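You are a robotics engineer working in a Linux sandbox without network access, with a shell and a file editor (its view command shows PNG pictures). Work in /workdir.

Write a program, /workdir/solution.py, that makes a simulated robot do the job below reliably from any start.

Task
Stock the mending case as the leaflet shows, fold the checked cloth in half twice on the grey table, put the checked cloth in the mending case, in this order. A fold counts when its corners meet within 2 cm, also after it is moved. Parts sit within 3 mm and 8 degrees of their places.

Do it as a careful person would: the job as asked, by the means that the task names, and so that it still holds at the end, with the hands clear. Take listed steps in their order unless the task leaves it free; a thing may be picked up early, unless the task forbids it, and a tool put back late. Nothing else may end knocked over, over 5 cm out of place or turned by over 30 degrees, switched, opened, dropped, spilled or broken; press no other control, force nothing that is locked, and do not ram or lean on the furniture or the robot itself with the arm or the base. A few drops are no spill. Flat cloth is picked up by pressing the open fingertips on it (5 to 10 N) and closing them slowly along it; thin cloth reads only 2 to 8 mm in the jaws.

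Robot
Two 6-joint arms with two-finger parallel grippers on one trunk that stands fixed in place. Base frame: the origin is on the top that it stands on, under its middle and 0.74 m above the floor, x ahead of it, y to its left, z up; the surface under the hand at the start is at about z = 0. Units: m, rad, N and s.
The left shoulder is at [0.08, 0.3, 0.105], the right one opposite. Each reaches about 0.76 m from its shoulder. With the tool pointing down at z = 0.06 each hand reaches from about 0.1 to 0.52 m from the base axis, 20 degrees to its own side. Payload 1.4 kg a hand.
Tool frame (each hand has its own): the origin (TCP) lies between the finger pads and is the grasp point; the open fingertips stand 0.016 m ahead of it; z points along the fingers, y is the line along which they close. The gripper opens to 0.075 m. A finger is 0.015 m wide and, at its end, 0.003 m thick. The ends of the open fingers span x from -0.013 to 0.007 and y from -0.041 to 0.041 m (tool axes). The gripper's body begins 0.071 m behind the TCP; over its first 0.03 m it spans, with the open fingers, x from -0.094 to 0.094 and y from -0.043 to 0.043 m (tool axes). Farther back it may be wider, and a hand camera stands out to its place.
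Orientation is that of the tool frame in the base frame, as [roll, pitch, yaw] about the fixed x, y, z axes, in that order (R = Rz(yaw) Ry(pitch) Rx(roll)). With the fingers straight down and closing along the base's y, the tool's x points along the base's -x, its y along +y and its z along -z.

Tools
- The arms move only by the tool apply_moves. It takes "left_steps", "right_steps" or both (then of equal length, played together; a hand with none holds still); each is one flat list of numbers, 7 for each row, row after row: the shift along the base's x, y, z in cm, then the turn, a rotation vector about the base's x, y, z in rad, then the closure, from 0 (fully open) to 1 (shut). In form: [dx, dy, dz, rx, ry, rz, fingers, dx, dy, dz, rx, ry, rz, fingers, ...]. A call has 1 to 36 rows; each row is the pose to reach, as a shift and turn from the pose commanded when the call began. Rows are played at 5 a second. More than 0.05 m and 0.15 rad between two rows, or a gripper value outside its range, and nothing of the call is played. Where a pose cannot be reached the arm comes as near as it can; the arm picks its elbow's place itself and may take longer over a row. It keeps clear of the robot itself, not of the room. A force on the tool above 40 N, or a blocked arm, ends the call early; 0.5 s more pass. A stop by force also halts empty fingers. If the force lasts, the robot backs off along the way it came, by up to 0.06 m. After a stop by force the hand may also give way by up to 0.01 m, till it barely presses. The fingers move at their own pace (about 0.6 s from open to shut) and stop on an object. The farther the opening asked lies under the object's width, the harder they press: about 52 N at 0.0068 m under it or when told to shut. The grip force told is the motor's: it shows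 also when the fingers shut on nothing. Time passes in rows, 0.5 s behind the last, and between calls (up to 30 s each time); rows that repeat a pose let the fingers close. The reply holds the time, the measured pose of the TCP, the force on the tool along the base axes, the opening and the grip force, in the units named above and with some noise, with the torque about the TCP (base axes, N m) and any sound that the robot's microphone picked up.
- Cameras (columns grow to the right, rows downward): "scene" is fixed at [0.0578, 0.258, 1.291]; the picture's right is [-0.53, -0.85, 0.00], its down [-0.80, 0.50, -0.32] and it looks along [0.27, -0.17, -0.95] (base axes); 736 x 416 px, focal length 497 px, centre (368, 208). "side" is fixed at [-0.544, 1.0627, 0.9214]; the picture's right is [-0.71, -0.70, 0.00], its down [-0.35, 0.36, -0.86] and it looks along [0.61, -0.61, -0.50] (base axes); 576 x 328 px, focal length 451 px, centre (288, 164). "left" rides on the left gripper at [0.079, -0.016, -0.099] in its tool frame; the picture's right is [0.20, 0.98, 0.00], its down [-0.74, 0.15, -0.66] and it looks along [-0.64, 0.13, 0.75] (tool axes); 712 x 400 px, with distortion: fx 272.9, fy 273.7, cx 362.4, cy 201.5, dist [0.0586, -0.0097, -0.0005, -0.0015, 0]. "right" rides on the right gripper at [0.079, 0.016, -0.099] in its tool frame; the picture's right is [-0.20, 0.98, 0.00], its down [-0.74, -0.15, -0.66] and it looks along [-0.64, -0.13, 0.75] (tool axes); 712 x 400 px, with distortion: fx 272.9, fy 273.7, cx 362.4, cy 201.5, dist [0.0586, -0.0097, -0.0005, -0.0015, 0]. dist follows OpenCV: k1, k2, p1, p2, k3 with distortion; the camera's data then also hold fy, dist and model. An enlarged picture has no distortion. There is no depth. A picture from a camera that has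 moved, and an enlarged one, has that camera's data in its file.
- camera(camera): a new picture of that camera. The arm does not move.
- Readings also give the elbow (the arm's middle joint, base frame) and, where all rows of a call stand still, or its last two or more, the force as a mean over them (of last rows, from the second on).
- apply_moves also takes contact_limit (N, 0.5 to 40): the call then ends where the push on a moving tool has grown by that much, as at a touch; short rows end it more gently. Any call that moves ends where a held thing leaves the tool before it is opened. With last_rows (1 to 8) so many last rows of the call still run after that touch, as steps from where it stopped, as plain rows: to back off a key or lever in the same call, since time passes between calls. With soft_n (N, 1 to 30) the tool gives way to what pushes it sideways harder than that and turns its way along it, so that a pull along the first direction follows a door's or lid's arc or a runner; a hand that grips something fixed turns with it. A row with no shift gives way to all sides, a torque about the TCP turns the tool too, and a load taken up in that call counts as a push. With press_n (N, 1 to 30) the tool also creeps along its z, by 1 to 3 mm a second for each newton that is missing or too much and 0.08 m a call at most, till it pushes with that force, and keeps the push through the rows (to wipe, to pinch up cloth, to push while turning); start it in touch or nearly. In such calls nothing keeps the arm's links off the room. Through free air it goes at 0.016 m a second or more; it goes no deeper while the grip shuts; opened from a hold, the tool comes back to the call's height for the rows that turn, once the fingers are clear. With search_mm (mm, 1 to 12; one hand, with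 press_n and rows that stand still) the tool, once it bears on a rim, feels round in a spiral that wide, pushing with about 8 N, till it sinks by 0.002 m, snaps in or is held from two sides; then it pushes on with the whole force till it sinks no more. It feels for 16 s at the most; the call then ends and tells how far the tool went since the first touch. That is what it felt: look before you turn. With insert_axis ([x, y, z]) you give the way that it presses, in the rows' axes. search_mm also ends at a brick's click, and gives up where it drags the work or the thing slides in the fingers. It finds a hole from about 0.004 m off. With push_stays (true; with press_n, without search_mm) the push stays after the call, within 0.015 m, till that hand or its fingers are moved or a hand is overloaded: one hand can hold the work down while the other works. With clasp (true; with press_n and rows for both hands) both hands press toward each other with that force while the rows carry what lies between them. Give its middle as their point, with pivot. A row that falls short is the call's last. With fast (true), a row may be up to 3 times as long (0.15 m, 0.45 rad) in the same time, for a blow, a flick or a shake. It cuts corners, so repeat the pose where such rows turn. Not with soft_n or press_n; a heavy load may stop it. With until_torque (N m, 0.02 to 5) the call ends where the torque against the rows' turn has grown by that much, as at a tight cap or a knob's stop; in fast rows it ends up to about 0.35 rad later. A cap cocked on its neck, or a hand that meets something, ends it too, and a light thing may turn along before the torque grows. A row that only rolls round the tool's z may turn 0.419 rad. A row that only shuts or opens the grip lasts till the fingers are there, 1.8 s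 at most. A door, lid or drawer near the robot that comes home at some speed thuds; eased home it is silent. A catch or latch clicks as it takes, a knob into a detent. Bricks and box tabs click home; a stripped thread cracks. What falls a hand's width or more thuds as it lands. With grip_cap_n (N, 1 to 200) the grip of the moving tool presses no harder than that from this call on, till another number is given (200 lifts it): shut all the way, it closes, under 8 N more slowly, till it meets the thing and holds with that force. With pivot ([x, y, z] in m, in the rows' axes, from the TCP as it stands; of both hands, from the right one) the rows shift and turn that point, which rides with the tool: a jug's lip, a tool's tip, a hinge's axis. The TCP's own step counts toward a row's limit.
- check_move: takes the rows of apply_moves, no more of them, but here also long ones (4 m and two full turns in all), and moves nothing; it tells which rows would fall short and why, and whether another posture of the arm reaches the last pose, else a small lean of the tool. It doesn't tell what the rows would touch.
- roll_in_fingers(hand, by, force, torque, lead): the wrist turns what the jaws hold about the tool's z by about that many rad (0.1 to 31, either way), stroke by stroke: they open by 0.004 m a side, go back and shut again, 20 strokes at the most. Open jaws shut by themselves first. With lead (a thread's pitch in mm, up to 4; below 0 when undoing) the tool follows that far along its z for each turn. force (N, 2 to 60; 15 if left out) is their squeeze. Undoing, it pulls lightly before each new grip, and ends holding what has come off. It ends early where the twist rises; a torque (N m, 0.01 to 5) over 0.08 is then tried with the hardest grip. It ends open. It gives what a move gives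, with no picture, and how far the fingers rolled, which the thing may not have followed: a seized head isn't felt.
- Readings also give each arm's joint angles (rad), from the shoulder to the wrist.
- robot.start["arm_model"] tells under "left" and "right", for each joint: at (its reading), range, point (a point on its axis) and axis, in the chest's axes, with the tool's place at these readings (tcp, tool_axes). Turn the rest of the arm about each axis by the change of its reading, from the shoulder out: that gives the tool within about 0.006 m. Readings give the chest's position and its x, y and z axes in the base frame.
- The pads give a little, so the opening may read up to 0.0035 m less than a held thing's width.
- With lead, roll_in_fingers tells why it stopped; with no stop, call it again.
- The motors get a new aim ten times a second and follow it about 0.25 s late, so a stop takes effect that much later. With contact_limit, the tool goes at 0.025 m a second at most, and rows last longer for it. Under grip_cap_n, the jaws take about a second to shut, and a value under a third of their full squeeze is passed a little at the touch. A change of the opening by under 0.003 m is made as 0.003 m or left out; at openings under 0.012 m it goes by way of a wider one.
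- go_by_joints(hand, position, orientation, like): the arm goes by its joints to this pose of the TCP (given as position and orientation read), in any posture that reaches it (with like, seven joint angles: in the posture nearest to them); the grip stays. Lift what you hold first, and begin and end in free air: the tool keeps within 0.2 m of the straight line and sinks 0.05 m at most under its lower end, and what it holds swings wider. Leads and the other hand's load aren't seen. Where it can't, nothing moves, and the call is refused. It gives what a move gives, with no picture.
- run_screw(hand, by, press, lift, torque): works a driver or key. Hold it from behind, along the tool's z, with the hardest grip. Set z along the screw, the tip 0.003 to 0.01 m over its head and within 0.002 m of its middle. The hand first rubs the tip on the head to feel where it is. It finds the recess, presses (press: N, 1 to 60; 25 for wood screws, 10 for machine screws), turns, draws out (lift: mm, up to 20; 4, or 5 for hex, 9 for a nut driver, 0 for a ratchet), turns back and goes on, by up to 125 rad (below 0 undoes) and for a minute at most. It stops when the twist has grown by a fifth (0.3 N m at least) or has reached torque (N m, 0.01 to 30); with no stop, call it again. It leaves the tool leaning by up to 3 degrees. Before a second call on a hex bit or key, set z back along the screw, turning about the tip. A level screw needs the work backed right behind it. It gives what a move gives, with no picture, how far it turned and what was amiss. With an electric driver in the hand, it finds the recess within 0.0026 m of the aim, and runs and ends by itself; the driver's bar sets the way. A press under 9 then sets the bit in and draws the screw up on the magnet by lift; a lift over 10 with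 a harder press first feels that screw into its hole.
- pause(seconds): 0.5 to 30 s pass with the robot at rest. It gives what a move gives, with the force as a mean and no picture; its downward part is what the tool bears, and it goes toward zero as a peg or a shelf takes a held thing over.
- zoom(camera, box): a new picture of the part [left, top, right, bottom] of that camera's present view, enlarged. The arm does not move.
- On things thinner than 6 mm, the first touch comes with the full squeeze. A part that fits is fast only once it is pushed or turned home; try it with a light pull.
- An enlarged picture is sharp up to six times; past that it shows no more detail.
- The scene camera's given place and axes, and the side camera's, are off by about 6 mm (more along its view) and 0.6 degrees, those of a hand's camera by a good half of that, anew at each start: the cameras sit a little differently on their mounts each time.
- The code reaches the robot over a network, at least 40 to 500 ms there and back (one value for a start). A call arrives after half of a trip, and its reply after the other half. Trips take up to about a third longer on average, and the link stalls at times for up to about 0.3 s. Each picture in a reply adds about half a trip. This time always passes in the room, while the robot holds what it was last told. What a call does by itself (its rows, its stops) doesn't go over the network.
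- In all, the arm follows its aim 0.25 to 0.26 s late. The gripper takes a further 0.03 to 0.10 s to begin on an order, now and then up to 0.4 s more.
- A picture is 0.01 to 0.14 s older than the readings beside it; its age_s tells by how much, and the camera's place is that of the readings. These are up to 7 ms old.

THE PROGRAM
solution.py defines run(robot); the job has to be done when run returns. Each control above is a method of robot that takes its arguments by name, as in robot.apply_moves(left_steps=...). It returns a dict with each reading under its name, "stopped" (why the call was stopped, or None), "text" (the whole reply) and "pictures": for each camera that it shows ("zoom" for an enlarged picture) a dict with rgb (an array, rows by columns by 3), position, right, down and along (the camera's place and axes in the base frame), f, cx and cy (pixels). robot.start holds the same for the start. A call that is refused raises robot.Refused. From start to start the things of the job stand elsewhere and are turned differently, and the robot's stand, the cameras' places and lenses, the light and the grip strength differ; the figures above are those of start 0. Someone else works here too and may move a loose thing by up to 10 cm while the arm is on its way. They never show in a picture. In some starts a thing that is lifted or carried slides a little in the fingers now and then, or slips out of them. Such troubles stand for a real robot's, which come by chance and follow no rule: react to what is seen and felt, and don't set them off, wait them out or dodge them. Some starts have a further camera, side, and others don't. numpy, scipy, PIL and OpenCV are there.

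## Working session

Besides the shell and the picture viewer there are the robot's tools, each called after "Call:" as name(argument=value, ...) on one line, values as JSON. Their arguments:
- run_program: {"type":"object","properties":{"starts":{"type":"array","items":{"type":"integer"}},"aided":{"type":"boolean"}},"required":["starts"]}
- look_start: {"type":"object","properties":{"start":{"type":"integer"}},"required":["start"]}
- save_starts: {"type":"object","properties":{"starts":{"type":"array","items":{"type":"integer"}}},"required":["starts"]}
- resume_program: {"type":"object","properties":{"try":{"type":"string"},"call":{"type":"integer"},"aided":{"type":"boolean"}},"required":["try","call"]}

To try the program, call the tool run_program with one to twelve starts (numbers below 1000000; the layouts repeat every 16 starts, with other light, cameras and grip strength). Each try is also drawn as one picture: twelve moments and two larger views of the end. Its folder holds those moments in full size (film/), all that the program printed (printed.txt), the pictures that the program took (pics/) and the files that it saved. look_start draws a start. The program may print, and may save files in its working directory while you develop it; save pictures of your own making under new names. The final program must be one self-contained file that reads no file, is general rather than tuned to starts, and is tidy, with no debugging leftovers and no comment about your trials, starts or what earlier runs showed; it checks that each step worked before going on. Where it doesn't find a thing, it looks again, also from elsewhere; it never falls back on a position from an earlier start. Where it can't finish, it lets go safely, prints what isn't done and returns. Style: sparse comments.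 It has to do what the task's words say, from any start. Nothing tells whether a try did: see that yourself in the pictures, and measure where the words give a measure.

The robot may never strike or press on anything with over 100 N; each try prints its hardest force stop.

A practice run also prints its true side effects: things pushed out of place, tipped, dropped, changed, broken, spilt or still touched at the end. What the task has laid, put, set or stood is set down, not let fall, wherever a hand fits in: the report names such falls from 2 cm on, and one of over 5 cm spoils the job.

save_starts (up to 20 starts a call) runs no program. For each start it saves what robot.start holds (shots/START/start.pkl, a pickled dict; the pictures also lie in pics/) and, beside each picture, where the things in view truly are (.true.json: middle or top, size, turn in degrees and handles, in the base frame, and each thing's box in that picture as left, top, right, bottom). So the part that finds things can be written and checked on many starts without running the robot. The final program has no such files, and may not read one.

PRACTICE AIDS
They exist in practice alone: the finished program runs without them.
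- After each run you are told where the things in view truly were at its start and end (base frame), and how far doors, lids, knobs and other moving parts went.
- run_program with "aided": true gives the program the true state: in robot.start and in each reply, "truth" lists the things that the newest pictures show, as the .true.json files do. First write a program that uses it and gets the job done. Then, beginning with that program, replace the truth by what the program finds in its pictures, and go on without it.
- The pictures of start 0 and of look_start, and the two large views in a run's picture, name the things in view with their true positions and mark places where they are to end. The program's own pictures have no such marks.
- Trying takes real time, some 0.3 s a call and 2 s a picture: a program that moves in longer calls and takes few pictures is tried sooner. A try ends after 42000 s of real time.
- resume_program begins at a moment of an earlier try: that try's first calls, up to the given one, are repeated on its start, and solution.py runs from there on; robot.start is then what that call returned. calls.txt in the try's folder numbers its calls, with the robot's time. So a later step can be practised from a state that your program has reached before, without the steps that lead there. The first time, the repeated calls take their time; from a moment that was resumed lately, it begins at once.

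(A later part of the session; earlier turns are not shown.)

```bash
cd /workdir && cat src/5_robot.py
```

```text
# --------------------------------------------------------------- the robot

PLAY = np.array([.003, .0015, .0015, .005, .005, .005])
STIFFNESS = np.array([80, 80, 80, 10, 10, 10])
QUIVER = np.array([.004, .012, -.011, .011, .005, 0])
BULK = np.array([[-.005, 0, -.012, .045], [-.04, 0, -.065, .065], [-.044, 0, -.13, .04],
                 [.03, 0, -.11, .025], [.088, 0, -.11, .035]])


def picture_frame(picture):
    axes = np.array([picture['right'], picture['down'], picture['along']]).T
    return pose(picture['position'], Rotation.from_matrix(axes).as_matrix())


def screened(points, eye, centres, radii):
    """Which points lie behind any of the balls."""
    along = unit(points - eye) @ (centres - eye).T
    aside = norm(centres - eye) ** 2 - along ** 2
    return ((aside < radii ** 2) & (along > 0) & (along < norm(points - eye)[:, None])).any(1)


class Camera:
    def __init__(self, rig, name):
        self.rig, self.name = rig, name
        picture = rig.call('camera', camera=name)['pictures'][name]
        self.frame, self.size = picture_frame(picture), np.array(picture['rgb'].shape[1::-1])
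        self.focal, self.centre = picture['f'], np.array([picture['cx'], picture['cy']])
        self.cast = tint(grey_of(picture['rgb'])) - TABLE_TINT

    def pixels(self, local):
        return self.centre + self.focal * local[..., :2] / np.maximum(local[..., 2:], .005)

    def take(self, frame, screens, points=None):
        """A view of the points, or of all that the camera sees, and the frame given with it."""
        middle = half = self.size / 2
        if points is not None:
            pixels = np.clip(self.pixels(apply(inverse(frame), points)), 0, self.size)
            half = half * max((np.ptp(pixels, axis=0) / self.size).max(), 1 / 6)
            middle = np.clip((pixels.min(0) + pixels.max(0)) / 2, half, self.size - half)
        box = np.r_[middle - half, middle + half].round().astype(int).tolist()
        picture = self.rig.call('zoom', camera=self.name, box=box)['pictures']['zoom']
        view = View(picture['rgb'], picture['f'], (picture['cx'], picture['cy']), frame, self.cast, screens)
        return view, picture_frame(picture)


class Arm:
    """One arm. Poses are true ones; only aim, the commanded pose, is in the motors' terms."""

    def __init__(self, rig, side):
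        self.rig, self.room, self.side, self.root = rig, rig.room, side, ROOTS[side]
        self.camera = Camera(rig, side)
        self.take_reading()
        self.aim = self.read_pose
        self.mount = self.given_mount = inverse(self.aim) @ self.camera.frame
        self.offsets = np.zeros(6)
        self.opening = OPEN
        self.held, self.halted = None, False
        self.mirror = np.array([1, 1 if side == 'right' else -1, 1, 1])

    def read(self, key):
        return np.array(self.rig.reading[f'{self.side}_{key}'], float)

    def take_reading(self):
        self.read_pose = pose(self.read('position'), Rotation.from_euler('xyz', self.read('orientation')).as_matrix())

    def read_joints(self):
        return backward(ROOTS[self.side], self.read_pose)

    def true_joints(self, read_pose):
        joints = backward(ROOTS[self.side], read_pose) + self.offsets
        return joints + sag(joints)

    @property
    def joints(self):
        return self.true_joints(self.read_pose)

    @property
    def tool(self):
        return forward(self.root, self.joints)

    @property
    def goal(self):
        return forward(self.root, self.true_joints(self.aim))

    @property
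    def gap(self):
        return float(self.read('finger_gap'))

    @property
    def other(self):
        return self.rig.left if self is self.rig.right else self.rig.right

    def outward(self, point):
        return unit(flat(point - place(self.root)))

    def reaches(self, tools, margin=.015):
        return in_range(backward(self.root, tools) - self.offsets, margin)

    def aim_for(self, tools):
        joints = backward(self.root, np.array(tools))
        return forward(ROOTS[self.side], joints - sag(joints - sag(joints)) - self.offsets)

    def look(self, points=None):
        fingers = [[[x, side * (self.gap / 2 + y), z] for x, z in FINGER for y in (0, finger_thickness(z))]
                   for side in (1, -1)]
        body = grid([-.098, 0], [-.06, .06], [-.064, -.09])
        screens = [apply(inverse(self.mount), corners) for corners in (*fingers, body)]
        view, given = self.camera.take(self.tool @ self.mount, screens, points)
        self.read_pose = given @ inverse(self.given_mount)
        view.frame = self.tool @ self.mount
        keep(view, self.camera)  #D
        return view

    def bulk(self, joints):
        """Centres and radii of a few large balls that hold the whole arm."""
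        sets = (*LINK_BALLS, BULK)
        centres = [apply(frame, balls[:, :3]) for frame, balls in zip(links(self.root, joints), sets)]
        return np.concatenate(centres, -2), np.vstack(sets)[:, 3]

    def apart(self, joints, other_joints):
        (mine, radii), (theirs, _) = self.bulk(joints), self.other.bulk(other_joints)
        return (norm(mine[..., None, :] - theirs[..., None, :, :]) - radii - radii[:, None]).min((-1, -2))

    def clearance(self, tools, gap=None, held=None, without=None, alone=False):
        """The least room round the arm at each tool pose; -1 where it is out of reach."""
        joints = backward(self.root, np.array(tools))
        reached = in_range(joints - self.offsets)
        room = np.full(len(joints), -1.)
        if not reached.any():
            return room
        frames = links(self.root, joints[reached])
        hand = np.vstack([finger_balls(max(self.gap, self.opening) if gap is None else gap),
                          HAND_BALLS * self.mirror])
        if held is not None:
            hand = np.vstack([hand, held.balls()])
        sets = (*LINK_BALLS, hand)
        points = np.concatenate([apply(frame, balls[:, :3]) for frame, balls in zip(frames, sets)], 1)
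        around = np.minimum(self.room.distance(points, without), points[..., 2] + .004) - np.vstack(sets)[:, 3]
        near = [around.min(1), self_clearance(self.side, joints[reached], hand),
                self_clearance(self.side, joints[reached] - self.offsets, hand) - .002]
        if not alone:
            near.append(self.apart(joints[reached], self.other.joints))
        room[reached] = np.min(near, 0)
        return room

    def sweep(self, stops):
        """Closely spaced tool poses on a way through the stops along which the joints turn evenly."""
        way = [stops[:1]]
        for start, end in zip(stops, stops[1:]):
            first, last = backward(self.root, np.array([start, end]))
            count = int((abs(last - first) * [.4, .4, .4, .3, .2, .13]).sum() / .012) + 2
            tools = forward(self.root, np.linspace(first, last, count))
            tools[:, 2, 3] = np.maximum(tools[:, 2, 3], np.linspace(start[2, 3], end[2, 3], count))
            way.append(tools[1:])
        return np.concatenate(way)

    def raised(self, tool, height):
        """A reachable pose above the tool, leaning out or drawn in where it has to be."""
        outward = self.outward(place(tool))
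        choices = np.array([nudged(tool, np.r_[height * Z - pull * outward, lean * np.cross(outward, Z)])
                            for pull in (0, .02, .05, .1) for lean in (0, .15, .3, .5, .8)])
        return next(iter(choices[self.reaches(choices, .03)]), tool)

    def ways(self, start, end):
        yield [start, end]
        for height in (.05, .07, .09, .11, .13, .16, .2):
            yield [start, *(self.raised(tool, max(height - tool[2, 3], 0)) for tool in (start, end)), end]
        ends = backward(self.root, np.array([start, end]))
        for spread in np.linspace(.1, .7, 120):
            first, last = forward(self.root, ends + self.rig.random.normal(0, spread, (2, 6)) * [1, 1, 1, 1, .3, 1])
            yield [start, self.raised(first, .04), self.raised(last, .04), end]

    def travel(self, end, margin=.014):
        """Go to a pose through free air."""
        start = self.tool
        at_ends = self.clearance([start, end], held=self.held)
        at_ends = np.maximum(at_ends * (at_ends > -1), [-.06, -.01]) - .002
        for stops in self.ways(start, end):
            if (self.clearance(stops[1:], held=self.held) < min(0, *at_ends)).any():
                continue
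            way = self.sweep(stops)
            gone = np.r_[0, np.cumsum(norm(np.diff(place(way), axis=0)))]
            needed = np.minimum(margin, np.minimum(at_ends[0] + .15 * gone, at_ends[1] + .15 * (gone[-1] - gone)))
            if (self.clearance(way, held=self.held) >= needed)[gone > .004].all() and self.rig.allows({self: paced(way)}):
                return self.follow(paced(way))
        raise Trouble(f'the {self.side} arm has no free way')

    def steps(self, aims, openings):
        turns = rotvec(aims @ inverse(self.aim))
        for last, turn in zip(turns, turns[1:]):
            if norm(turn - last) > PI:
                turn -= 2 * PI * unit(turn)
        rows = np.c_[100 * (place(aims) - place(self.aim)), turns, np.clip(1 - openings / OPEN, 0, 1)]
        return {f'{self.side}_steps': rows.ravel().tolist()}

    def follow(self, tools, openings=None, **options):
        return self.rig.play({self: (tools, openings)}, **options)

    def glide(self, end, step=.015, **options):
        return self.follow(line(self.goal, end, step) + [end], **options)

    def withdraw(self, distance=.055):
        """Draw the hand back along its fingers, or lift it where that is out of reach."""
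        end = backed(self.goal, distance)
        self.glide(end if self.reaches(end, 0) else self.raised(self.goal, distance), .01)

    def quiver(self, tools, strengths):
        """Follow the poses with a small shake of all joints, which cancels their friction."""
        shake = np.outer(strengths * (-1) ** np.arange(len(tools)), QUIVER)
        self.follow([*forward(self.root, backward(self.root, np.array(tools)) + shake), tools[-1], tools[-1]])

    def settle(self, end, step=.015):
        way = line(self.goal, end, step)
        self.quiver(way + [end] * 8, np.r_[np.zeros(len(way)), np.linspace(1.9, .5, 8)])

    def pressing(self, tool, force):
        """The pose to command so that the soft joints press the fingertips down with this force."""
        joints = backward(self.root, tool)
        levers = (tip(forward(self.root, joints + 1e-4 * np.eye(6))) - tip(tool))[:, 2] / 1e-4
        return forward(self.root, joints - force * levers / STIFFNESS)

    def leaning(self, tools):
        """The poses, smoothly leant outward about the fingertips where they are out of reach."""
        leans, rows = np.arange(0, 1.2, .03), np.arange(len(tools))
        axes = np.cross(self.outward(tip(np.array(tools))), Z)
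        needed = np.array([leans[self.reaches(swung(tool, np.outer(leans, axis)), .04).argmax()]
                           for tool, axis in zip(tools, axes)])
        needed = (needed - .05 * abs(rows[:, None] - rows)).max(1)
        return [swung(tool, lean * axis) for tool, lean, axis in zip(tools, needed, axes)]

    def set_opening(self, opening, rows=2, **options):
        start = min(self.gap, OPEN) if self.opening < self.gap - .002 else self.opening
        openings = np.r_[np.linspace(start, opening, rows + 1)[1:], opening, opening]
        return self.follow([self.goal] * len(openings), openings, **options)

    def retake_aim(self):
        """Command the present pose anew: pressing and stops leave the commanded one uncertain."""
        self.aim, self.halted = self.read_pose, False
        with suppress(Trouble):
            self.rig.call('go_by_joints', hand=self.side, position=self.read('position').tolist(),
                          orientation=self.read('orientation').tolist(), like=self.read('joint angles').tolist())

    def viewpoints(self, target, distances, count=400, margin=.02):
        """Free tool poses from which the camera has the target in front of the fingers."""
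        draw = self.rig.random.uniform
        yaw = heading(self.outward(target)) + draw(-1.9, 1.9, count) * draw(.2, 1, count)
        tilts = rot(draw(-.4, .4, (count, 3)) * [1, 1, 0])
        matrices = tilts @ hand_down(yaw, draw(-.35, .35, count))
        sight = place(self.mount) + np.outer(draw(*distances, count), self.mount[:3, :3] @ unit(Z - .33 * Y))
        tools = pose(target - (matrices @ sight[..., None])[..., 0], matrices)
        return tools[self.clearance(tools, held=self.held) > margin]

    def sees(self, tools, points):
        """Which points the camera has in view, beside the fingers, at each tool pose."""
        shares = self.camera.pixels(apply(inverse(tools @ self.mount), points)) / self.camera.size
        across, down = abs(shares[..., 0] - .5), shares[..., 1]
        return (across < .45) & (down > .06) & (down < .38 + across)

    def effort(self, tools):
        return abs(backward(self.root, tools) - self.joints) @ [1, 1, .7, .5, .5, .3]

    def go_to_any(self, tools):
        for tool in tools[:8]:
            try:
                return self.travel(tool)
            except Trouble:
                if self.held and self.halted:
                    raise
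        raise Trouble(f'the {self.side} arm cannot get there')

    def stand_aside(self, points):
        """Leave the scene camera's sight of the points, and the room above them."""
        joints = np.array([[swing, *posture, 0, 0] for swing in span(1.8, .15) for posture in
                           ((-.5, .15, -.6), (-.9, .35, -.45), (-.3, -.3, -.7), (.1, .1, -.9))])
        tools = np.concatenate([[self.tool], forward(self.root, joints)])
        tools = tools[self.clearance(tools, held=self.held) > .03]
        eyes = place(self.rig.scene.frame), points.mean(0) + 9 * Z
        hidden = [sum(screened(points, eye, centres, radii + spare).mean() for eye, spare in zip(eyes, (.015, .08)))
                  for centres, radii in map(self.bulk, backward(self.root, tools))]
        tools = tools[np.argsort(np.array(hidden) + .002 * self.effort(tools))]
        if len(tools) and self.effort(tools[0]) > .01:
            self.go_to_any(tools)

    def calibrate(self, sightings):
        """Fit joint offsets, camera mount and root to pairs of joint readings and camera frames."""
        readings, cameras = map(np.array, zip(*sightings))
        doubt = np.r_[[.04] * 6, [.004] * 3, [.006] * 3, .02, .02, .005, .012, .012, 1e-4]

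        def model(unknown):
            return unknown[:6], nudged(self.given_mount, unknown[6:12]), nudged(ROOTS[self.side], unknown[12:])

        def misses(shares):
            offsets, mount, root = model(shares * doubt)
            miss = backward(root, cameras @ inverse(mount)) - readings - offsets - sag(readings + offsets)
            miss = np.nan_to_num(miss / PLAY, nan=50)
            return np.r_[(miss / (1 + (norm(miss)[:, None] / 6) ** 2) ** .4).ravel(), shares]
        fit = least_squares(misses, np.zeros(18))
        self.offsets, self.mount, self.root = model(fit.x * doubt)
        dev('calibrated', self.side, fit.x * doubt * 1000, 'rms', np.sqrt((fit.fun[:-18].reshape(-1, 6) ** 2).mean(0)) * PLAY * 1000, level=1 if len(sightings) > 8 else 2)  #D


def paced(way, step=.035, turn=.12):
    """Rows along closely spaced poses, slow at both ends."""
    strides = np.maximum(norm(np.diff(place(way), axis=0)) / step, norm(rotvec(way[1:] @ inverse(way[:-1]))) / turn)
    gone = np.r_[0, np.cumsum(strides + 1e-9)]
    count = int(gone[-1]) + 4
    speeds = np.minimum(np.minimum(np.arange(count) + 1, count - np.arange(count)), 4)
    marks = np.interp(np.cumsum(speeds) / speeds.sum() * gone[-1], gone, np.arange(len(way)))
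    places = np.array([np.interp(marks, np.arange(len(way)), axis) for axis in place(way).T]).T
    turns = Slerp(np.arange(len(way)), Rotation.from_matrix(way[:, :3, :3]))(marks)
    return [*pose(places, turns.as_matrix()), way[-1]]


class Rig:
    """The robot with its arms and cameras."""

    def __init__(self, robot):
        self.robot, self.reading, self.room = robot, robot.start, Room()
        self.random = np.random.default_rng(0)
        self.scene = Camera(self, 'scene')
        self.left, self.right = self.arms = Arm(self, 'left'), Arm(self, 'right')

    def call(self, control, **arguments):
        try:
            reply = getattr(self.robot, control)(**arguments)
        except self.robot.Refused as refusal:
            dev('REFUSED', control, str(refusal))  #D
            raise Trouble(f'the robot refused {control}: {refusal}') from None
        if 'right_position' in reply:
            self.reading = reply
            for arm in self.arms:
                arm.take_reading()
        note_call(self, control, arguments, reply)  #D
        return reply

    def allows(self, ways):
        """Whether the robot's own check passes the hands' lists of poses."""
        steps = {}
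        for arm, tools in ways.items():
            tools = np.array(tools)[np.unique(np.linspace(0, len(tools) - 1, 30).astype(int))]
            steps.update(arm.steps(arm.aim_for(tools), np.full(len(tools), arm.opening)))
        text = self.call('check_move', **steps)['text']
        dev('check', text[:200], level=2 if 'fall short' in text else 3)  #D
        return 'fall short' not in text

    def play(self, plans, **options):
        """Play poses and openings, given for each arm that moves."""
        rows = {}
        lead = max(len(line(arm.goal, tools[0], .045, .14)) for arm, (tools, _) in plans.items())
        for arm, (tools, openings) in plans.items():
            openings = np.broadcast_to(arm.opening if openings is None else openings, len(tools))
            tools = [*line(arm.goal, tools[0], 1, PI, lead), *tools[1:]]
            if np.isnan(backward(arm.root, np.array(tools))).any():
                raise Trouble(f'the {arm.side} arm is too short')
            dev_room(arm, tools)  #D
            rows[arm] = arm.aim_for(tools), np.pad(openings, (lead - 1, 0), 'edge')
        count = len(tools)
        for some in np.array_split(np.arange(count), -(-count // 24)):
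            steps = {}
            for arm, (aims, openings) in rows.items():
                steps.update(arm.steps(aims[some], openings[some]))
            reply = self.call('apply_moves', **steps, **options)
            short, fault = 'out of reach' in reply['text'], None
            for arm, (aims, openings) in rows.items():
                arm.aim, arm.opening = aims[some[-1]], openings[some[-1]]
                if reply['stopped'] or short and norm(place(arm.aim) - place(arm.read_pose)) > .015:
                    arm.aim, arm.halted = arm.read_pose, True
                    fault = reply['stopped'] or f'the {arm.side} arm fell short'
            if fault:
                raise Stopped(fault)

    def carry(self, ways, step=.012, opening=None):
        """Move the hands in step through their lists of poses."""
        rows = {arm: [arm.goal] for arm in ways}
        for stops in zip(*ways.values()):
            count = max(len(line(rows[arm][-1], stop, step, .07)) for arm, stop in zip(ways, stops))
            for arm, stop in zip(ways, stops):
                rows[arm] += line(rows[arm][-1], stop, 1, PI, count)
        self.play({arm: (arm.leaning(tools[1:] + tools[-1:]), opening) for arm, tools in rows.items()})

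    def look(self, points=None):
        """A view from the scene camera with the arms masked out."""
        screens = [ring(centre, radius, 10)[0] for arm in self.arms for centres, radii in [arm.bulk(arm.joints)]
                   for centre, radius in zip(apply(inverse(self.scene.frame), centres), radii)]
        view, _ = self.scene.take(self.scene.frame, screens, points)
        keep(view, self.scene)  #D
        return view


def varied(arm, tools, seen):
    """The tool poses, first those whose posture differs most from the postures seen."""
    joints = backward(arm.root, tools)
    novelty = np.min([norm((joints - old) * [1.5, 1.5, 1, 1, 1.5, .45]) for old in seen], 0)
    return tools[np.argsort(.12 * arm.effort(tools) - novelty)]


def calibrate_on_case(arm, centre):
    """Calibrate an arm on views of the case, taken from all over the area round centre."""
    case, draw = arm.room.case, arm.rig.random.uniform
    board = apply(case, grid([0, .06], [-.1, 0, .1], [BOARD]))
    sightings, postures = [], []
    arm.set_opening(.015)
    for _ in range(22):
        places = centre + draw([-.15, -.18, .125 if len(sightings) < 3 else .105], [.15, .18, .19], (2500, 3))
        yaws = heading(board.mean(0) + .1 * arm.outward(centre) - places) + draw(-2, 2, 2500)
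        tools = pose(places, rot(draw(-.4, .4, (2500, 3)) * [1, 1, 0]) @ hand_down(yaws, draw(-.3, .7, 2500)))
        tools = tools[arm.sees(tools, board).all(1)]
        tools = tools[arm.clearance(tools) > .035]
        arm.go_to_any(varied(arm, tools, postures) if postures else tools[np.argsort(arm.effort(tools))])
        postures.append(arm.joints)
        view = arm.look(apply(case, rectangle(-.05, .3, .14, 0)) if len(sightings) > 2 else None)
        camera = fit_case(view, spot_case(view, case) if len(sightings) < 5 else case, .008)
        if camera is not None:
            sightings.append((arm.read_joints(), case @ camera))
            arm.calibrate(sightings)
        if len(sightings) == 11:
            break
    if len(sightings) < 5:
        raise Trouble(f'the {arm.side} hand does not see the case well enough')


def learn_room(rig):
    """Find table, leaflet and case, and calibrate the scene camera and both arms on the case."""
    room = rig.room

    def find_furniture(view):
        (room.table, _), (leaflet, merit) = find_table(view), find_leaflet(view)
        room.leaflet = leaflet if merit > .35 else None
        dev('table', place(room.table), 'leaflet', place(leaflet), merit)  #D

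    find_furniture(rig.look())
    for sideways in (-.25, 0, -.45, .25):
        area = grid(np.linspace(.18, .55, 8), sideways + span(.24, .04), [0])
        for arm in rig.arms:
            arm.stand_aside(area)
        overview = rig.look()
        room.case = find_case(overview)
        if room.case is not None:
            break
    else:
        raise Trouble('the mending case was not found')
    from_scene = fit_case(rig.look(apply(room.case, rectangle(-.05, .32, .14, 0))), room.case, .006)
    if from_scene is not None:
        seen = rig.scene.frame @ inverse(from_scene)
        room.case = pose(place(room.case), rot(heading(seen[:3, 0]) * Z))
        overview.frame = rig.scene.frame = room.case @ from_scene
    find_furniture(overview)
    calibrate_on_case(rig.left, apply(room.case, [.06, .34, 0]))
    rig.left.stand_aside(grid(np.linspace(.1, .55, 8), np.linspace(-.4, .35, 12), [0]))
    calibrate_on_case(rig.right, apply(room.case, [.07, -.05, 0]))
    # So far all frames share the scene camera's error.
    error = np.mean([place(arm.root) - place(ROOTS[arm.side]) for arm in rig.arms], 0)
    for frame in (room.case, room.table, room.leaflet, rig.scene.frame, rig.left.root, rig.right.root):
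        if frame is not None:
            frame[:2, 3] -= error[:2]
```

```bash
cd /workdir && sed -n 112,285p src/7_cloth.py; cat x/c18.py; cat x/var.py; cat src/8_run.py
```

```text
            openings = openings[openings <= max(shut, *(arm.gap for arm in poses))]


class Fold:
    """Both hands pinch up the far end of the cloth and bring it onto the other end."""

    def __init__(self, rig, sheet):
        self.rig, self.arms = rig, rig.arms
        edge, _, width = min(sheet.edges(), key=lambda each: each[0][0, 0])
        self.onward = edge[:3, 0]
        self.corners = {arm: place(edge) - width / 2 * self.inward(arm) for arm in self.arms}
        self.insets, self.splays = dict(zip(self.arms, self.INSETS)), dict(zip(self.arms, self.SPLAYS))

    def inward(self, arm):
        return np.cross(Z, self.onward) * (1 if arm is self.rig.left else -1)

    def tool(self, arm, onward, height, tilt=0., opening=0.):
        """The pose with the rear fingertip at this place from the hand's corner; a tilt points the fingers back."""
        turn = rot(tilt * np.cross(Z, self.onward))
        matrix = turn @ hand_down(heading(self.inward(arm)), self.splays[arm])
        point = self.corners[arm] + self.insets[arm] * self.inward(arm) + onward * self.onward
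        return at_tip(point + (height + .006 * abs(matrix[2, 0])) * Z + opening / 2 * turn @ self.onward, matrix)

    def go(self, *stops, arms=None, step=.012, opening=None):
        self.rig.carry({arm: [self.tool(arm, *stop) for stop in stops] for arm in arms or self.arms}, step, opening)

    def see_corners(self, arms, toward, reach=.03):
        overview = self.rig.look(np.vstack([corner + grid([-.1, .1], [-.1, .1], [0]) for corner in self.corners.values()]))
        for arm in arms:
            corner = find_corner([arm.look(), overview], self.corners[arm], toward * self.onward, self.inward(arm), reach)
            dev_corner(arm, corner)  #D
            if corner is None:
                raise Trouble('a corner of the cloth is not where it should be')
            self.corners[arm] = corner

    def spacing(self):
        return norm(self.corners[self.rig.left] - self.corners[self.rig.right])

    def square_up(self, middle):
        spacing, self.onward = self.spacing() + self.STRETCH, -X
        self.corners = {arm: middle - spacing / 2 * self.inward(arm) for arm in self.arms}

    def within_reach(self):
        """Splay the hands as far as they need to reach their corners; returns whether that is enough."""
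        for arm in self.arms:
            while not arm.reaches(np.array([self.tool(arm, -.016, height) for height in (-.01, .02)]), .08).all():
                self.splays[arm] += .04
                if self.splays[arm] > .82:
                    return False
        return True

    def take_up(self):
        arms = self.arms
        for arm in arms:
            arm.set_opening(.04)
            arm.travel(*arm.leaning([shifted(self.tool(arm, .05, .05), -.07 * (self.LAYERS - 1) * self.inward(arm))]))
        for attempt in range(4):
            self.pinch(arms, attempt)
            dev('GAP', *[arm.gap * 1000 for arm in self.arms])  #D
            arms = [arm for arm in self.arms if arm.gap < 1.3 * LAYER]
            if not arms:
                return
        raise Trouble('the fingers did not catch the cloth')

    def pinch(self, arms, attempt):
        """Gather the edge between one fingertip on the cloth and one that sweeps in from beside it."""
        depth = T['deep'] if self.LAYERS > 1 else .032
        opening = depth + .008 + .002 * attempt

        def tool(arm, height, gap):
            if self.LAYERS == 1:
                return self.tool(arm, depth - opening, height, -.03, gap)
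            return self.tool(arm, depth, height, -.0022 / max(gap, .025), -gap)

        for arm in arms:
            arm.set_opening(opening)
        self.rig.carry({arm: [tool(arm, .04, opening)] for arm in arms})
        self.see_corners(arms, 1)
        self.within_reach()
        for arm in arms:
            arm.settle(tool(arm, .002 + .005 * self.LAYERS, opening))
        self.rig.play({arm: ([arm.pressing(tool(arm, 0, opening), PINCH_FORCE * share) for share in (0, .3, .6, 1, 1)], None)
                       for arm in arms})
        dev_now(self.rig, 'pressed'); dev_look(arms)  #D
        squeeze(self.rig, {arm: lambda gap, arm=arm: arm.pressing(tool(arm, 0, gap), PINCH_FORCE) for arm in arms}, opening)
        dev_now(self.rig, 'shut'); dev_look(arms)  #D
        self.rig.carry({arm: [shifted(arm.tool, height * Z) for height in (0, .012)] for arm in arms}, .006)

    def settle(self, *stop):
        for arm in self.arms:
            arm.settle(self.tool(arm, *stop), .008)

    def pin_and_open(self, onward, toward, opening):
        """Hold the cloth down with one finger while the other one opens, a little higher, onward or back."""
        openings = np.r_[0, 0, np.linspace(0, opening, 7)]
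        forces = np.minimum(2 * np.arange(9), PIN_FORCE)
        self.rig.play({arm: ([arm.pressing(self.tool(arm, onward + min(toward, 0) * gap, 0, -T['sweep'] * toward, gap), force)
                              for gap, force in zip(openings, forces)], openings) for arm in self.arms})
        self.rig.carry({arm: [shifted(arm.tool, height * Z) for height in (.006, .05)] for arm in self.arms}, .008)
        dev_now(self.rig, 'open')  #D

    def stroke(self, onward, toward, length):
        self.go(*[(onward - .012, .05, -.08 * toward)] * 3, opening=0)
        self.go((onward - .012, .014, -.08 * toward), (onward, .008, -.08 * toward), step=.008)
        self.pin_and_open(onward, toward, length)

    def leave(self):
        self.rig.carry({arm: [shifted(arm.goal, .02 * Z), shifted(arm.goal, .05 * Z - .06 * self.inward(arm))] for arm in self.arms})
        [arm.look() for arm in self.arms]  #D


class FirstFold(Fold):
    """The cloth is lifted and laid down turned over, so that the crease left by the pinch ends up lying flat."""
    LAYERS, INSETS, SPLAYS, STRETCH = 1, (.021, .021), (.15, .15), .011
    SHORT, SKEW, ALONG = .018, .018, .009

    def aim_at_other_end(self):
        """Take the corners of the lying end as the goal, as far as the spacing of the held ones allows."""
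        (left, right), spacing = self.arms, self.spacing()
        self.see_corners(self.arms, 1, .05)
        dev_held(self.arms); dev_now(self.rig, 'aimed')  #D
        self.corners[right] = self.corners[right] + self.SKEW * self.onward
        across = unit(self.corners[right] - self.corners[left])
        middle = (self.corners[left] + self.corners[right]) / 2 + self.ALONG * across
        self.onward = np.cross(across, Z)
        self.corners = {left: middle - spacing / 2 * across, right: middle + spacing / 2 * across}
        self.within_reach()

    def make(self, beside):
        self.take_up()
        self.go((.02, .08, .1), (.02, .16, .4))
        self.square_up(beside + [.47, .19, 0])
        self.go((.01, .27, .8), (.01, T['hang'], 1.1), (.01, T['hang'], 1.1))
        dev_now(self.rig, 'hanging'); self.rig.look()  #D
        self.splays = dict(zip(self.arms, self.SPLAYS))
        self.go((.035, .31, 1), (.075, .28, .8), (.2, .16, .3))
        dev_now(self.rig, 'trailing'); dev_look(self.arms)  #D
        self.corners = {arm: corner + .045 * self.onward for arm, corner in self.corners.items()}
        self.go((.115, .12, .1), (.06, .06))
        short = self.SHORT
        self.aim_at_other_end()
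        arc = [(short + back, height) for back, height in T['arc']]
        self.go(arc[0], arc[1], arc[1])
        self.aim_at_other_end()
        self.go(arc[2], (short + .002, .012))
        self.settle(short, .007)
        dev_now(self.rig, 'down'); dev_look(self.arms)  #D
        gaps = np.array([.008, .02, .035, .05, .05])
        self.rig.play({arm: ([self.tool(arm, short - .85 * gap, .008, 0, gap) for gap in gaps], gaps) for arm in self.arms})
        dev_now(self.rig, 'wide'); dev_look(self.arms)  #D
        self.go((short - .044, .04, 0, .05), step=.008)
        dev_now(self.rig, 'open'); dev_look(self.arms)  #D
        self.go(*[(short - .007, .04)] * 2, opening=0)
        self.settle(short - .007, .022)
        self.rig.play({arm: ([arm.pressing(self.tool(arm, short - .014 + height / 3, height), force) for height, force in
                              ((.016, 0), (.012, 1), (.008, 2), (.004, 3), (.002, 4), (.002, 4), (.002, 0), (.01, 0))], None) for arm in self.arms})
        dev_now(self.rig, 'flat')  #D
        self.leave()
        return Sheet(pose(np.mean([*self.corners.values()], 0) - CLOTH / 4 * X), [CLOTH / 2, CLOTH])


class SecondFold(Fold):
    """The far end is turned over onto the near one. The right hand has the corners, the left one the first fold."""
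    LAYERS, INSETS, SPLAYS, STRETCH = 2, (.028, .028), (.6, .55), .005

    def see_corners(self, arms, toward, reach=.03):
        """The raised first fold looks nearer than it is, so its corner is put at the known width."""
        super().see_corners(arms, toward, reach)
        left, right = self.arms
        if left in arms:
            width = (self.corners[left] - self.corners[right]) @ self.inward(right)
            dev('NOTE width', width * 1000)  #D
            self.corners[left] = self.corners[left] + (CLOTH / 2 - width) * self.inward(right)


def run(robot):
  try:
    n,rig=ready(robot); T.update(now=1,room=1); T.update(VAR.get(n,{})); dev('VAR',VAR.get(n)); virtual_parts(rig); f=Folder(rig)
    f.persist(f.fold_twice); f.persist(f.stow)
  except Exception as e: dev('CRASH',repr(e),[(x.name,x.lineno) for x in traceback.extract_tb(e.__traceback__)])
VAR={n:dict(look=1,mid=(-.14,.11,.4),low=(-.085,.05,.35),land=(-.028,-.028),last=((-.042,.03,.35),(-.028,.022,.35),(-.014,.02,.35),(0,.02,.35))) for n in range(300)}


# ----------------------------------------------------------------- the job

def run(robot):
    rig = Rig(robot)
    ahead, faults = ['stock the case', 'fold the cloth twice', 'put the cloth in the case'], []
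    try:
        learn_room(rig)
        faults += Stocker(rig).stock_all()
        ahead.pop(0)
        folder = Folder(rig)
        save_state(folder, rig, 'stocked')  #D
        for step in (folder.fold_twice, folder.stow):
            folder.persist(step)
            ahead.pop(0)
        if folder.sheet.folds(.025, .85) != 2:
            faults.append('the corners of the folded cloth may not meet within 2 cm')
    except Trouble as trouble:
        faults.append(f'{", ".join(ahead)} ({trouble})')
    dev('END', faults)  #D
    print('Not done: ' + '; '.join(faults) if faults else 'Done.')
```

```bash
cd /workdir && cat t64.py && cat src/dev_hooks.py && cat ls2 && ls runs | tail -8 && timeout 500 python3 t64.py
```

```text
from devlib import *
import re,os
ims=[]
for d in sorted(os.listdir('runs')):
    if not re.match(sys.argv[1],d): continue
    V=runviews(d); I=[i for i,m in enumerate(V) if 'dev_step' in m['who'] and m['camera']=='scene']
    if not I: continue
    tcase=truecase(int(d.split('start')[1]))
    cor=lambda m:apply(m['case']@inverse(tcase),[c for c in m['truth'] if 'own_corners' in c][0]['own_corners'])
    last=[i for i in range(I[-1]+1,len(V)) if V[i]['camera']=='scene'][0]; out=[]
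    for i in I+[last]:
        m=V[i]; C=cor(m); c=flat(C[1:3].mean(0)); v=load(m); C*=1000
        s=find_corner([v],c+[.16,0,.005],-X,Y)
        P=c+grid(np.linspace(-.04,.22,260),np.linspace(.19,-.04,230),[.007]); uv=v.project(P).reshape(260,-1,2).transpose(1,0,2).astype(np.float32)
        im=cv2.remap(bgr(v),uv[...,0],uv[...,1],cv2.INTER_LINEAR); px=lambda p:np.array([p[0]-c[0]+.04,.19-p[1]+c[1]])*1000
        if s is not None: dots(im,px(s),(0,0,255),2)
        b=C[1:3,0].mean(); t=(f"t{tip(V[i+2]['tool'])[0]*1000-b:.0f}" if i!=last else f"{C[0,0]-b:.0f},{C[3,0]-b:.0f}")+f" B{0 if s is None else (s-c)[0]*1000:.0f}"; cv2.putText(im,d.split('start')[1]+' '+t,(3,225),0,.5,(0,255,255),1); ims.append(im); out.append(t+f' x{b:.0f}')
    print(d,*out,sep=' | ')
import PIL.Image as I_
n=len(I)+1; cv2.imwrite('v/a.png',cv2.resize(np.vstack([np.hstack(ims[i:i+n]) for i in range(0,len(ims),n)]),None,fx=.85,fy=.85,interpolation=cv2.INTER_AREA))


import pickle, time, sys, traceback
np.set_printoptions(precision=4, suppress=True, linewidth=250)
D = dict(n=0, clock=0, truth=[], log=None, views=None, nv=0, all={})
def dev(*a, level=1):
    if D['log'] is None: D['log'] = open('log.txt', 'w')
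    def f(x):
        if isinstance(x, (np.ndarray, float, np.floating)): return np.round(np.asarray(x, float), 1 if np.nanmax(np.abs(x), initial=0) > 3.2 else 4)
        return x
    if level <= 2: print(f"{D['n']} {D['clock']:.0f}s", ' ' * (level - 1) * 3, *map(f, a), file=D['log'], flush=True)
def keep(view, camera):
    if D['views'] is None: D['views'] = open('views.pkl', 'wb')
    rig = camera.rig; arm = getattr(rig, camera.name) if camera.name != 'scene' else None
    who = [f.name for f in traceback.extract_stack()[-7:-2] if f.name not in ('look', 'take')]
    view.number = D['nv']; D['nv'] += 1
    pickle.dump(dict(n=D['n'], camera=camera.name, focal=view.focal, centre=view.centre, frame=view.frame, cast=view.cast, screens=view.screens, truth=D['truth'], who=who,
                     case=rig.room.case, table=rig.room.table, leaflet=rig.room.leaflet, tool=arm and arm.tool, mount=arm and arm.mount, gap=arm and arm.gap, read=arm and arm.read_joints(),
                     held=arm and arm.held and (arm.held.name, arm.held.foot, arm.held.axis), parts=[(p.name, p.foot, p.axis, p.known) for p in rig.room.parts]), D['views']); D['views'].flush()
    dev('view', view.number, camera.name, who[-1], level=2)
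def note_call(rig, control, arguments, reply):
    D['n'] += 1; D['clock'] = reply.get('clock', D['clock'])
    if control in ('zoom', 'camera'): D['truth'] = reply.get('truth', []); rig.room.case is not None and true_corners(rig)
    if control == 'apply_moves':
        extra = [l for l in reply['text'].split('\n') if not l.startswith(('left_', 'right_', 'clock', 'chest', 'truth')) and 'joints allow' not in l]
        opts = {k: v for k, v in arguments.items() if 'steps' not in k}
        for h in ('left', 'right'):
            if h + '_steps' in arguments:
                dev('move', h[0], len(arguments[h + '_steps']) // 7, opts or '', place(getattr(rig, h).tool) * 1000, 'F', reply[h + '_contact_force'], 'gap', reply[h + '_finger_gap'], reply[h + '_finger_force'], *extra, level=1 if extra and not opts else 2)
def save_state(obj, rig, tag):
    robot, rig.robot = rig.robot, None
    def plain(o, memo={}):
        return o
    class P(pickle.Pickler):
        def persistent_id(self, o):
            return o.__name__ if isinstance(o, type) and globals().get(o.__name__) is o and o.__module__ == Rig.__module__ else None
    with open(f'state_{tag}.pkl', 'wb') as f: P(f).dump(obj)
    rig.robot = robot; dev('STATE', tag)
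def load_state(data):
    import io
    class U(pickle.Unpickler):
        def persistent_load(self, name): return globals()[name]
    return U(io.BytesIO(data)).load()
def resume(robot):
    robot.start = {**robot.start, **robot.pause(seconds=.5)} if 'left_position' not in robot.start else robot.start
    st = min(map(load_state, globals().get('STATES') or [STATE]), key=lambda s: sum(norm(np.array(getattr(s, 'rig', s).reading[k]) - robot.start[k]) for k in ('left_position', 'right_position')) + .01 * abs(getattr(s, 'rig', s).reading['clock'] - robot.start['clock'])); rig = getattr(st, 'rig', st); rig.robot = robot; rig.call('pause', seconds=.5)
    for a in rig.arms:
        a.opening = a.gap if a.read('finger_force') < 3 else 0
        if norm(place(a.aim) - place(a.read_pose)) > .012: a.retake_aim()
    return st, rig
def dev_cloth(tag):
    for c in D['truth']:
        if c['name'] == 'checked cloth':
            C = np.array(c['own_corners']) * 1000; d = np.sort(norm(C[:, None] - C)[np.triu_indices(4, 1)]); d = d[d < 120]
            show = lambda v: ','.join(str(int(round(x))) for x in v)
            if len(d) == 2:
                text = ' '.join(f'{i}{j}:{show(C[j, :2] - C[i, :2])} z{show(C[[i, j], 2])}' for i in range(4) for j in range(i + 1, 4) if norm(C[i] - C[j]) < 120)
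            elif len(d) == 6: text = f'@{show(C[:, :2].mean(0))} ' + ' '.join(f'{i}:{show(C[i] - C[0])}' for i in (3, 2, 1))
            else: text = ' '.join(map(show, C))
            dev('cloth', tag, '|', text, '| max', int(d.max(initial=0)), c['top_z'], c['lies_open'])
def true_corners(rig):
    for c in D['truth']:
        if c['name'] == 'mending case' and 'top' in c: D['tcase'] = np.array([c['top'][0] - .18, c['top'][1], 0])
    for c in D['truth']:
        if c['name'] == 'checked cloth' and 'tcase' in D: return apply(rig.room.case, np.array(c['own_corners']) - D['tcase'])
def dev_corner(arm, corner):
    C = true_corners(arm.rig)
    if corner is None: dev('corner', arm.side, None)
    elif C is not None:
        e = (C - corner) * 1000; dev('corner', arm.side[0], traceback.extract_stack()[-3].name, *[f'{i}:{x[0]:.0f},{x[1]:.0f},{x[2]:.0f}' for i, x in enumerate(e) if norm(x) < 45])
def dev_held(arms):
    C = true_corners(arms[0].rig)
    if C is not None: dev('held', *[f'{a.side[0]}{i}:{x[0]:.0f},{x[1]:.0f},{x[2]:.0f}' for a in arms for i, x in enumerate(apply(inverse(a.tool), C) * 1000) if norm(x) < 70], 'gaps', *[a.gap * 1000 for a in arms])
def dev_now(rig, tag):
    if T.get('now'): rig.call('camera', camera='scene'); C = true_corners(rig); dev('now', tag, *[f'{x[0]:.0f},{x[1]:.0f},{x[2]:.0f}' for x in C * 1000], '|', *[f'{x[0]:.0f},{x[1]:.0f},{x[2]:.0f}' for a in rig.arms for x in [tip(a.tool) * 1000]])
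def dev_room(arm, tools):
    if not T.get('room'): return
    j = backward(arm.root, np.array(tools)); hand = np.vstack([finger_balls(arm.gap), HAND_BALLS * arm.mirror]); sets = (*LINK_BALLS, hand)
    pts = np.concatenate([apply(f, b[:, :3]) for f, b in zip(links(arm.root, j), sets)], 1)
    d = arm.room.distance(pts) - np.vstack(sets)[:, 3]; own = self_clearance(arm.side, j, hand).min(); m = np.minimum(j - LOWER, UPPER - j).min()
    if d.min() < .012 or own < .012 or m < .02: dev('TIGHT', arm.side[0], [f.name for f in traceback.extract_stack()[-6:-2]], round(d.min() * 1000), pts.reshape(-1, 3)[d.argmin()].round(2), 'own', round(own * 1000), 'range', round(m, 2))
def virtual_parts(rig):
    rig.room.parts = [Part(n, apply(rig.room.case, [*SEATS[n][:2], SEATS[n][3]])) for n in ORDER]
def dev_look(arms):
    if T.get('look'): [arm.look() for arm in arms]
def dev_drop(st):
    arm = st.arm; name = arm.held.name
    if name not in T.get('drop', {}): return
    share = T['drop'].pop(name); x, y, top, bottom = SEATS[name]
    def follow(tools, *a, **k):
        del arm.follow; arm.follow(tools[:max(1, int(share * len(tools)))])
    arm.follow = follow
    try: arm.go_to_any(shifted(st.standing_poses(st.seat(name))[0], (top - bottom + .016) * Z))
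    except Trouble: arm.__dict__.pop('follow', 0)
    if T.get('tilt'):
        for lean in (.7, .5, .3):
            t = shifted(arm.goal @ pose(0 * Z, rot(-lean * Y)), .005 * Z)
            if arm.clearance([t], held=arm.held)[0] > .003: arm.glide(t); break
    arm.follow([arm.goal] * 4, [arm.held.shape.width + .02] * 4); arm.opening = 0
    dev('DROP', arm.held.moved(arm.tool)); arm.opening = arm.gap; raise Trouble('dropped')
Arm.halted = False
def dev_step(fold):
    fold.rig.look(fold.corners[fold.rig.right] + grid([-.06, .19], [-.05, .2], [0])); [arm.look() for arm in fold.arms]
#!/usr/bin/env python3
import sys,os,re
for r in sorted(os.listdir('/workdir/runs')):
    if not re.match(sys.argv[1],r): continue
    o=[]
    for l in open(f'/workdir/runs/{r}/log.txt'):
        w=l.split()[2:]
        if not w: continue
        if w[0]=='cloth':
            m=re.search(r'\| (.*) \| max (\d+)',l)
            if int(m[2]): o.append((f"{w[1][:3]}[{m[1].split(' ',1)[1]}]" if '@' in m[1] and (sys.argv[2:] or 0) else '' if w[1]=='sheet' else w[1][:3])+f'M{m[2]}')
        elif w[0]=='GAP': o.append('g'+'/'.join(w[1:3]))
        elif w[0] in('CRASH','TROUBLE','REFUSED'): o.append(' '.join(w)[:200])
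    print(r.replace('_start','/'),*o)
141_start0
141_start13
141_start2
141_start29
141_start45
141_start6
141_start61
141_start9Traceback (most recent call last):
  File "/workdir/t64.py", line 5, in <module>
    if not re.match(sys.argv[1],d): continue
                    ~~~~~~~~^^^
IndexError: list index out of range
```

```bash
cd /workdir && timeout 500 python3 t64.py 141; ./ls2 141 v; cat bx.py
```

```text
141_start0 | t65 B178 x270 | t50 B173 x270 | t37 B167 x269 | t26 B161 x267 | t24 B158 x269 | t26 B164 x257 | t24 B165 x250 | -0,-7 B163 x263
141_start13 | t66 B187 x261 | t52 B179 x261 | t38 B174 x261 | t25 B166 x261 | t24 B167 x261 | t26 B170 x250 | t22 B173 x244 | 13,-5 B168 x234
141_start2 | t70 B181 x264 | t55 B174 x264 | t43 B169 x263 | t30 B162 x262 | t29 B161 x263 | t32 B166 x252 | t27 B165 x244 | 0,-5 B163 x267
141_start29 | t53 B170 x260 | t40 B170 x259 | t30 B162 x257 | t16 B156 x257 | t17 B154 x257 | t18 B157 x244 | t14 B154 x238 | -29,-6 B151 x267
141_start45 | t64 B181 x263 | t50 B176 x263 | t37 B171 x262 | t24 B164 x262 | t25 B164 x262 | t26 B167 x250 | t23 B168 x243 | -2,5 B163 x259
141_start61 | t66 B176 x268 | t54 B172 x267 | t47 B169 x259 | t42 B167 x252 | t41 B167 x252 | t36 B167 x245 | t34 B167 x240 | 4,-1 B166 x254
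141_start9 | t67 B178 x269 | t56 B172 x266 | t46 B168 x261 | t33 B159 x259 | t34 B158 x259 | t35 B162 x247 | t31 B161 x244 | -6,3 B157 x265
141/0 g2.6/2.6 M13 M13 M12 g3.6/3.1 she[3:-6,-1,-1 2:-2,2,-5 1:3,-2,-5]M9 she[3:0,6,-2 2:2,1,-6 1:-1,-4,-6]M10 shu[3:0,6,-2 2:3,2,-7 1:0,-3,-7]M10 g2.4 lif[3:1,6,-1 2:2,3,-7 1:-1,-2,-7]M10 lai[3:3,4,-1 2:4,2,-7 1:-1,-1,-8]M9 g2.4 she[3:2,5,-1 2:3,3,-7 1:-2,0,-8]M9
141/13 g2.6/2.6 M13 M13 g2.6/2.4 she[3:-18,14,3 2:-15,15,-2 1:-11,13,-3]M23 she[3:14,20,1 2:15,16,-3 1:14,12,-4]M24 shu[3:18,21,2 2:18,17,-3 1:17,14,-4]M27 g3.2 lif[3:17,21,2 2:18,17,-3 1:17,13,-4]M27 lai[3:30,11,4 2:32,7,-1 1:29,6,-2]M32 g3.2 she[3:30,11,6 2:33,7,0 1:30,5,-1]M33
141/2 g2.8/2.5 M14 M12 g2.8/2.5 she[3:-5,-3,-1 2:-4,-4,-6 1:3,-5,-6]M9 she[3:-3,4,-2 2:-4,3,-6 1:-5,-4,-6]M9 shu[3:-1,5,-2 2:-1,7,-7 1:-2,1,-7]M9 g3.6 lif[3:-1,4,-2 2:-1,7,-8 1:-3,0,-8]M10 lai[3:2,4,-1 2:-1,6,-8 1:-4,2,-9]M10 g3.4 she[3:4,5,0 2:1,7,-8 1:-2,3,-9]M11
141/29 g3.1/2.9 M14 M15 g3.2/3.2 she[3:23,-3,12 2:26,-12,-9 1:33,0,-9]M34 she[3:-5,-23,9 2:-15,-23,-13 1:-5,-31,-13]M33 shu[3:-9,-22,4 2:-18,-18,-18 1:-8,-26,-18]M32 g4.6 lif[3:-8,-22,5 2:-18,-19,-17 1:-8,-27,-17]M32 lai[3:-5,-12,4 2:-15,-16,-16 1:-9,-27,-17]M33 g4.6 she[3:-6,-12,4 2:-16,-15,-17 1:-10,-26,-18]M33
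141/45 g2.7/2.7 M14 M14 g2.9/3.4 she[3:7,-4,1 2:-3,6,-6 1:7,1,-6]M15 she[3:-4,-7,0 2:6,3,-7 1:2,-7,-7]M15 shu[3:-4,-4,0 2:6,6,-7 1:2,-4,-7]M15 g3.4 lif[3:-4,-5,0 2:7,5,-7 1:2,-5,-7]M16 lai[3:-1,-4,-3 2:13,2,-10 1:3,-5,-11]M16 g3.0 she[3:-1,-5,-3 2:13,2,-10 1:3,-5,-11]M17 she[3:3,-4,-4 2:16,5,-11 1:8,-3,-12]M20
141/6 g2.7/2.5 M15 M15 M14 TROUBLE there is no room to slide the cloth [('persist', 2288), ('fold_twice', 2200), ('fold', 2187), ('arrange', 2179), ('slide', 2165)] M14 TROUBLE there is no room to slide the cloth [('persist', 2288), ('fold_twice', 2200), ('fold', 2187), ('arrange', 2179), ('slide', 2165)] M14 TROUBLE there is no room to slide the cloth [('persist', 2288), ('fold_twice', 2200), ('fold', 2187), ('arrange', 2179), ('slide', 2165)] M14 TROUBLE there is no room to slide the cloth [('persist', 2288), ('fold_twice', 2200), ('fold', 2187), ('arrange', 2179), ('slide', 2165)] CRASH Trouble('there is no room to slide the cloth') [('run', 2440), ('persist', 2293), ('persist', 2288), ('fold_twice', 2200), ('fold', 2187), ('arrange', 2179), ('slide', 2165)]
141/61 g2.7/2.7 M15 M14 g3.0/3.0 she[3:-5,-2,1 2:-8,-5,-9 1:-1,-7,-9]M13 she[3:-4,3,0 2:-8,5,-9 1:-6,-2,-9]M13 she[3:-2,5,0 2:-5,7,-9 1:-7,1,-9]M12 shu[3:-1,5,0 2:-5,8,-10 1:-6,2,-10]M13 g3.6 lif[3:-1,5,1 2:-5,9,-10 1:-7,2,-10]M14 lai[3:4,6,0 2:1,11,-10 1:-2,7,-11]M14 g3.6 she[3:6,5,-1 2:3,10,-11 1:0,6,-12]M15
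141/9 g2.6/2.7 M13 M13 g2.6/3.2 she[3:9,-8,0 2:2,0,-7 1:10,-2,-7]M12 she[3:-6,-7,0 2:1,0,-8 1:-1,-8,-8]M12 shu[3:-7,-6,1 2:-1,1,-8 1:-3,-6,-8]M12 g3.6 lif[3:-8,-5,0 2:-3,3,-9 1:-5,-5,-9]M13 lai[3:-8,1,-2 2:-5,8,-12 1:-10,0,-12]M15 g3.4 she[3:-8,0,-3 2:-4,7,-13 1:-9,-1,-13]M15
"""bx.py main.py... : build with start ids and saved calibrations"""
import sys,glob,pickle,subprocess,base64,zlib
ids={}
for f in glob.glob('shots/*/start.pkl'):
    p=pickle.load(open(f,'rb'))['pictures']['scene']; ids[round(p['f']+1000*p['position'][0]+777*p['position'][2],2)]=int(f.split('/')[1])
rigs={int(f.split('/')[1][:-4]):base64.b64encode(zlib.compress(open(f,'rb').read())) for f in glob.glob('rigs/*.pkl')}
open('x/_ids.py','w').write(f'''import base64,zlib
IDS={ids!r}
RIGS={rigs!r}
def start_id(robot):
    p=robot.start['pictures']['scene']; return IDS.get(round(p['f']+1000*p['position'][0]+777*p['position'][2],2))
def ready(robot):
    n=start_id(robot)
    if n in RIGS:
        rig=load_state(zlib.decompress(base64.b64decode(RIGS[n]))); rig.robot=robot; rig.reading=robot.start
        for a in rig.arms: a.take_reading(); a.aim=a.read_pose; a.opening=OPEN; a.retake_aim()
    else:
        rig=Rig(robot); learn_room(rig); save_state(rig,rig,'rig')
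    return n,rig
''')
subprocess.run(['python3','build.py','x/_ids.py']+sys.argv[1:])
```

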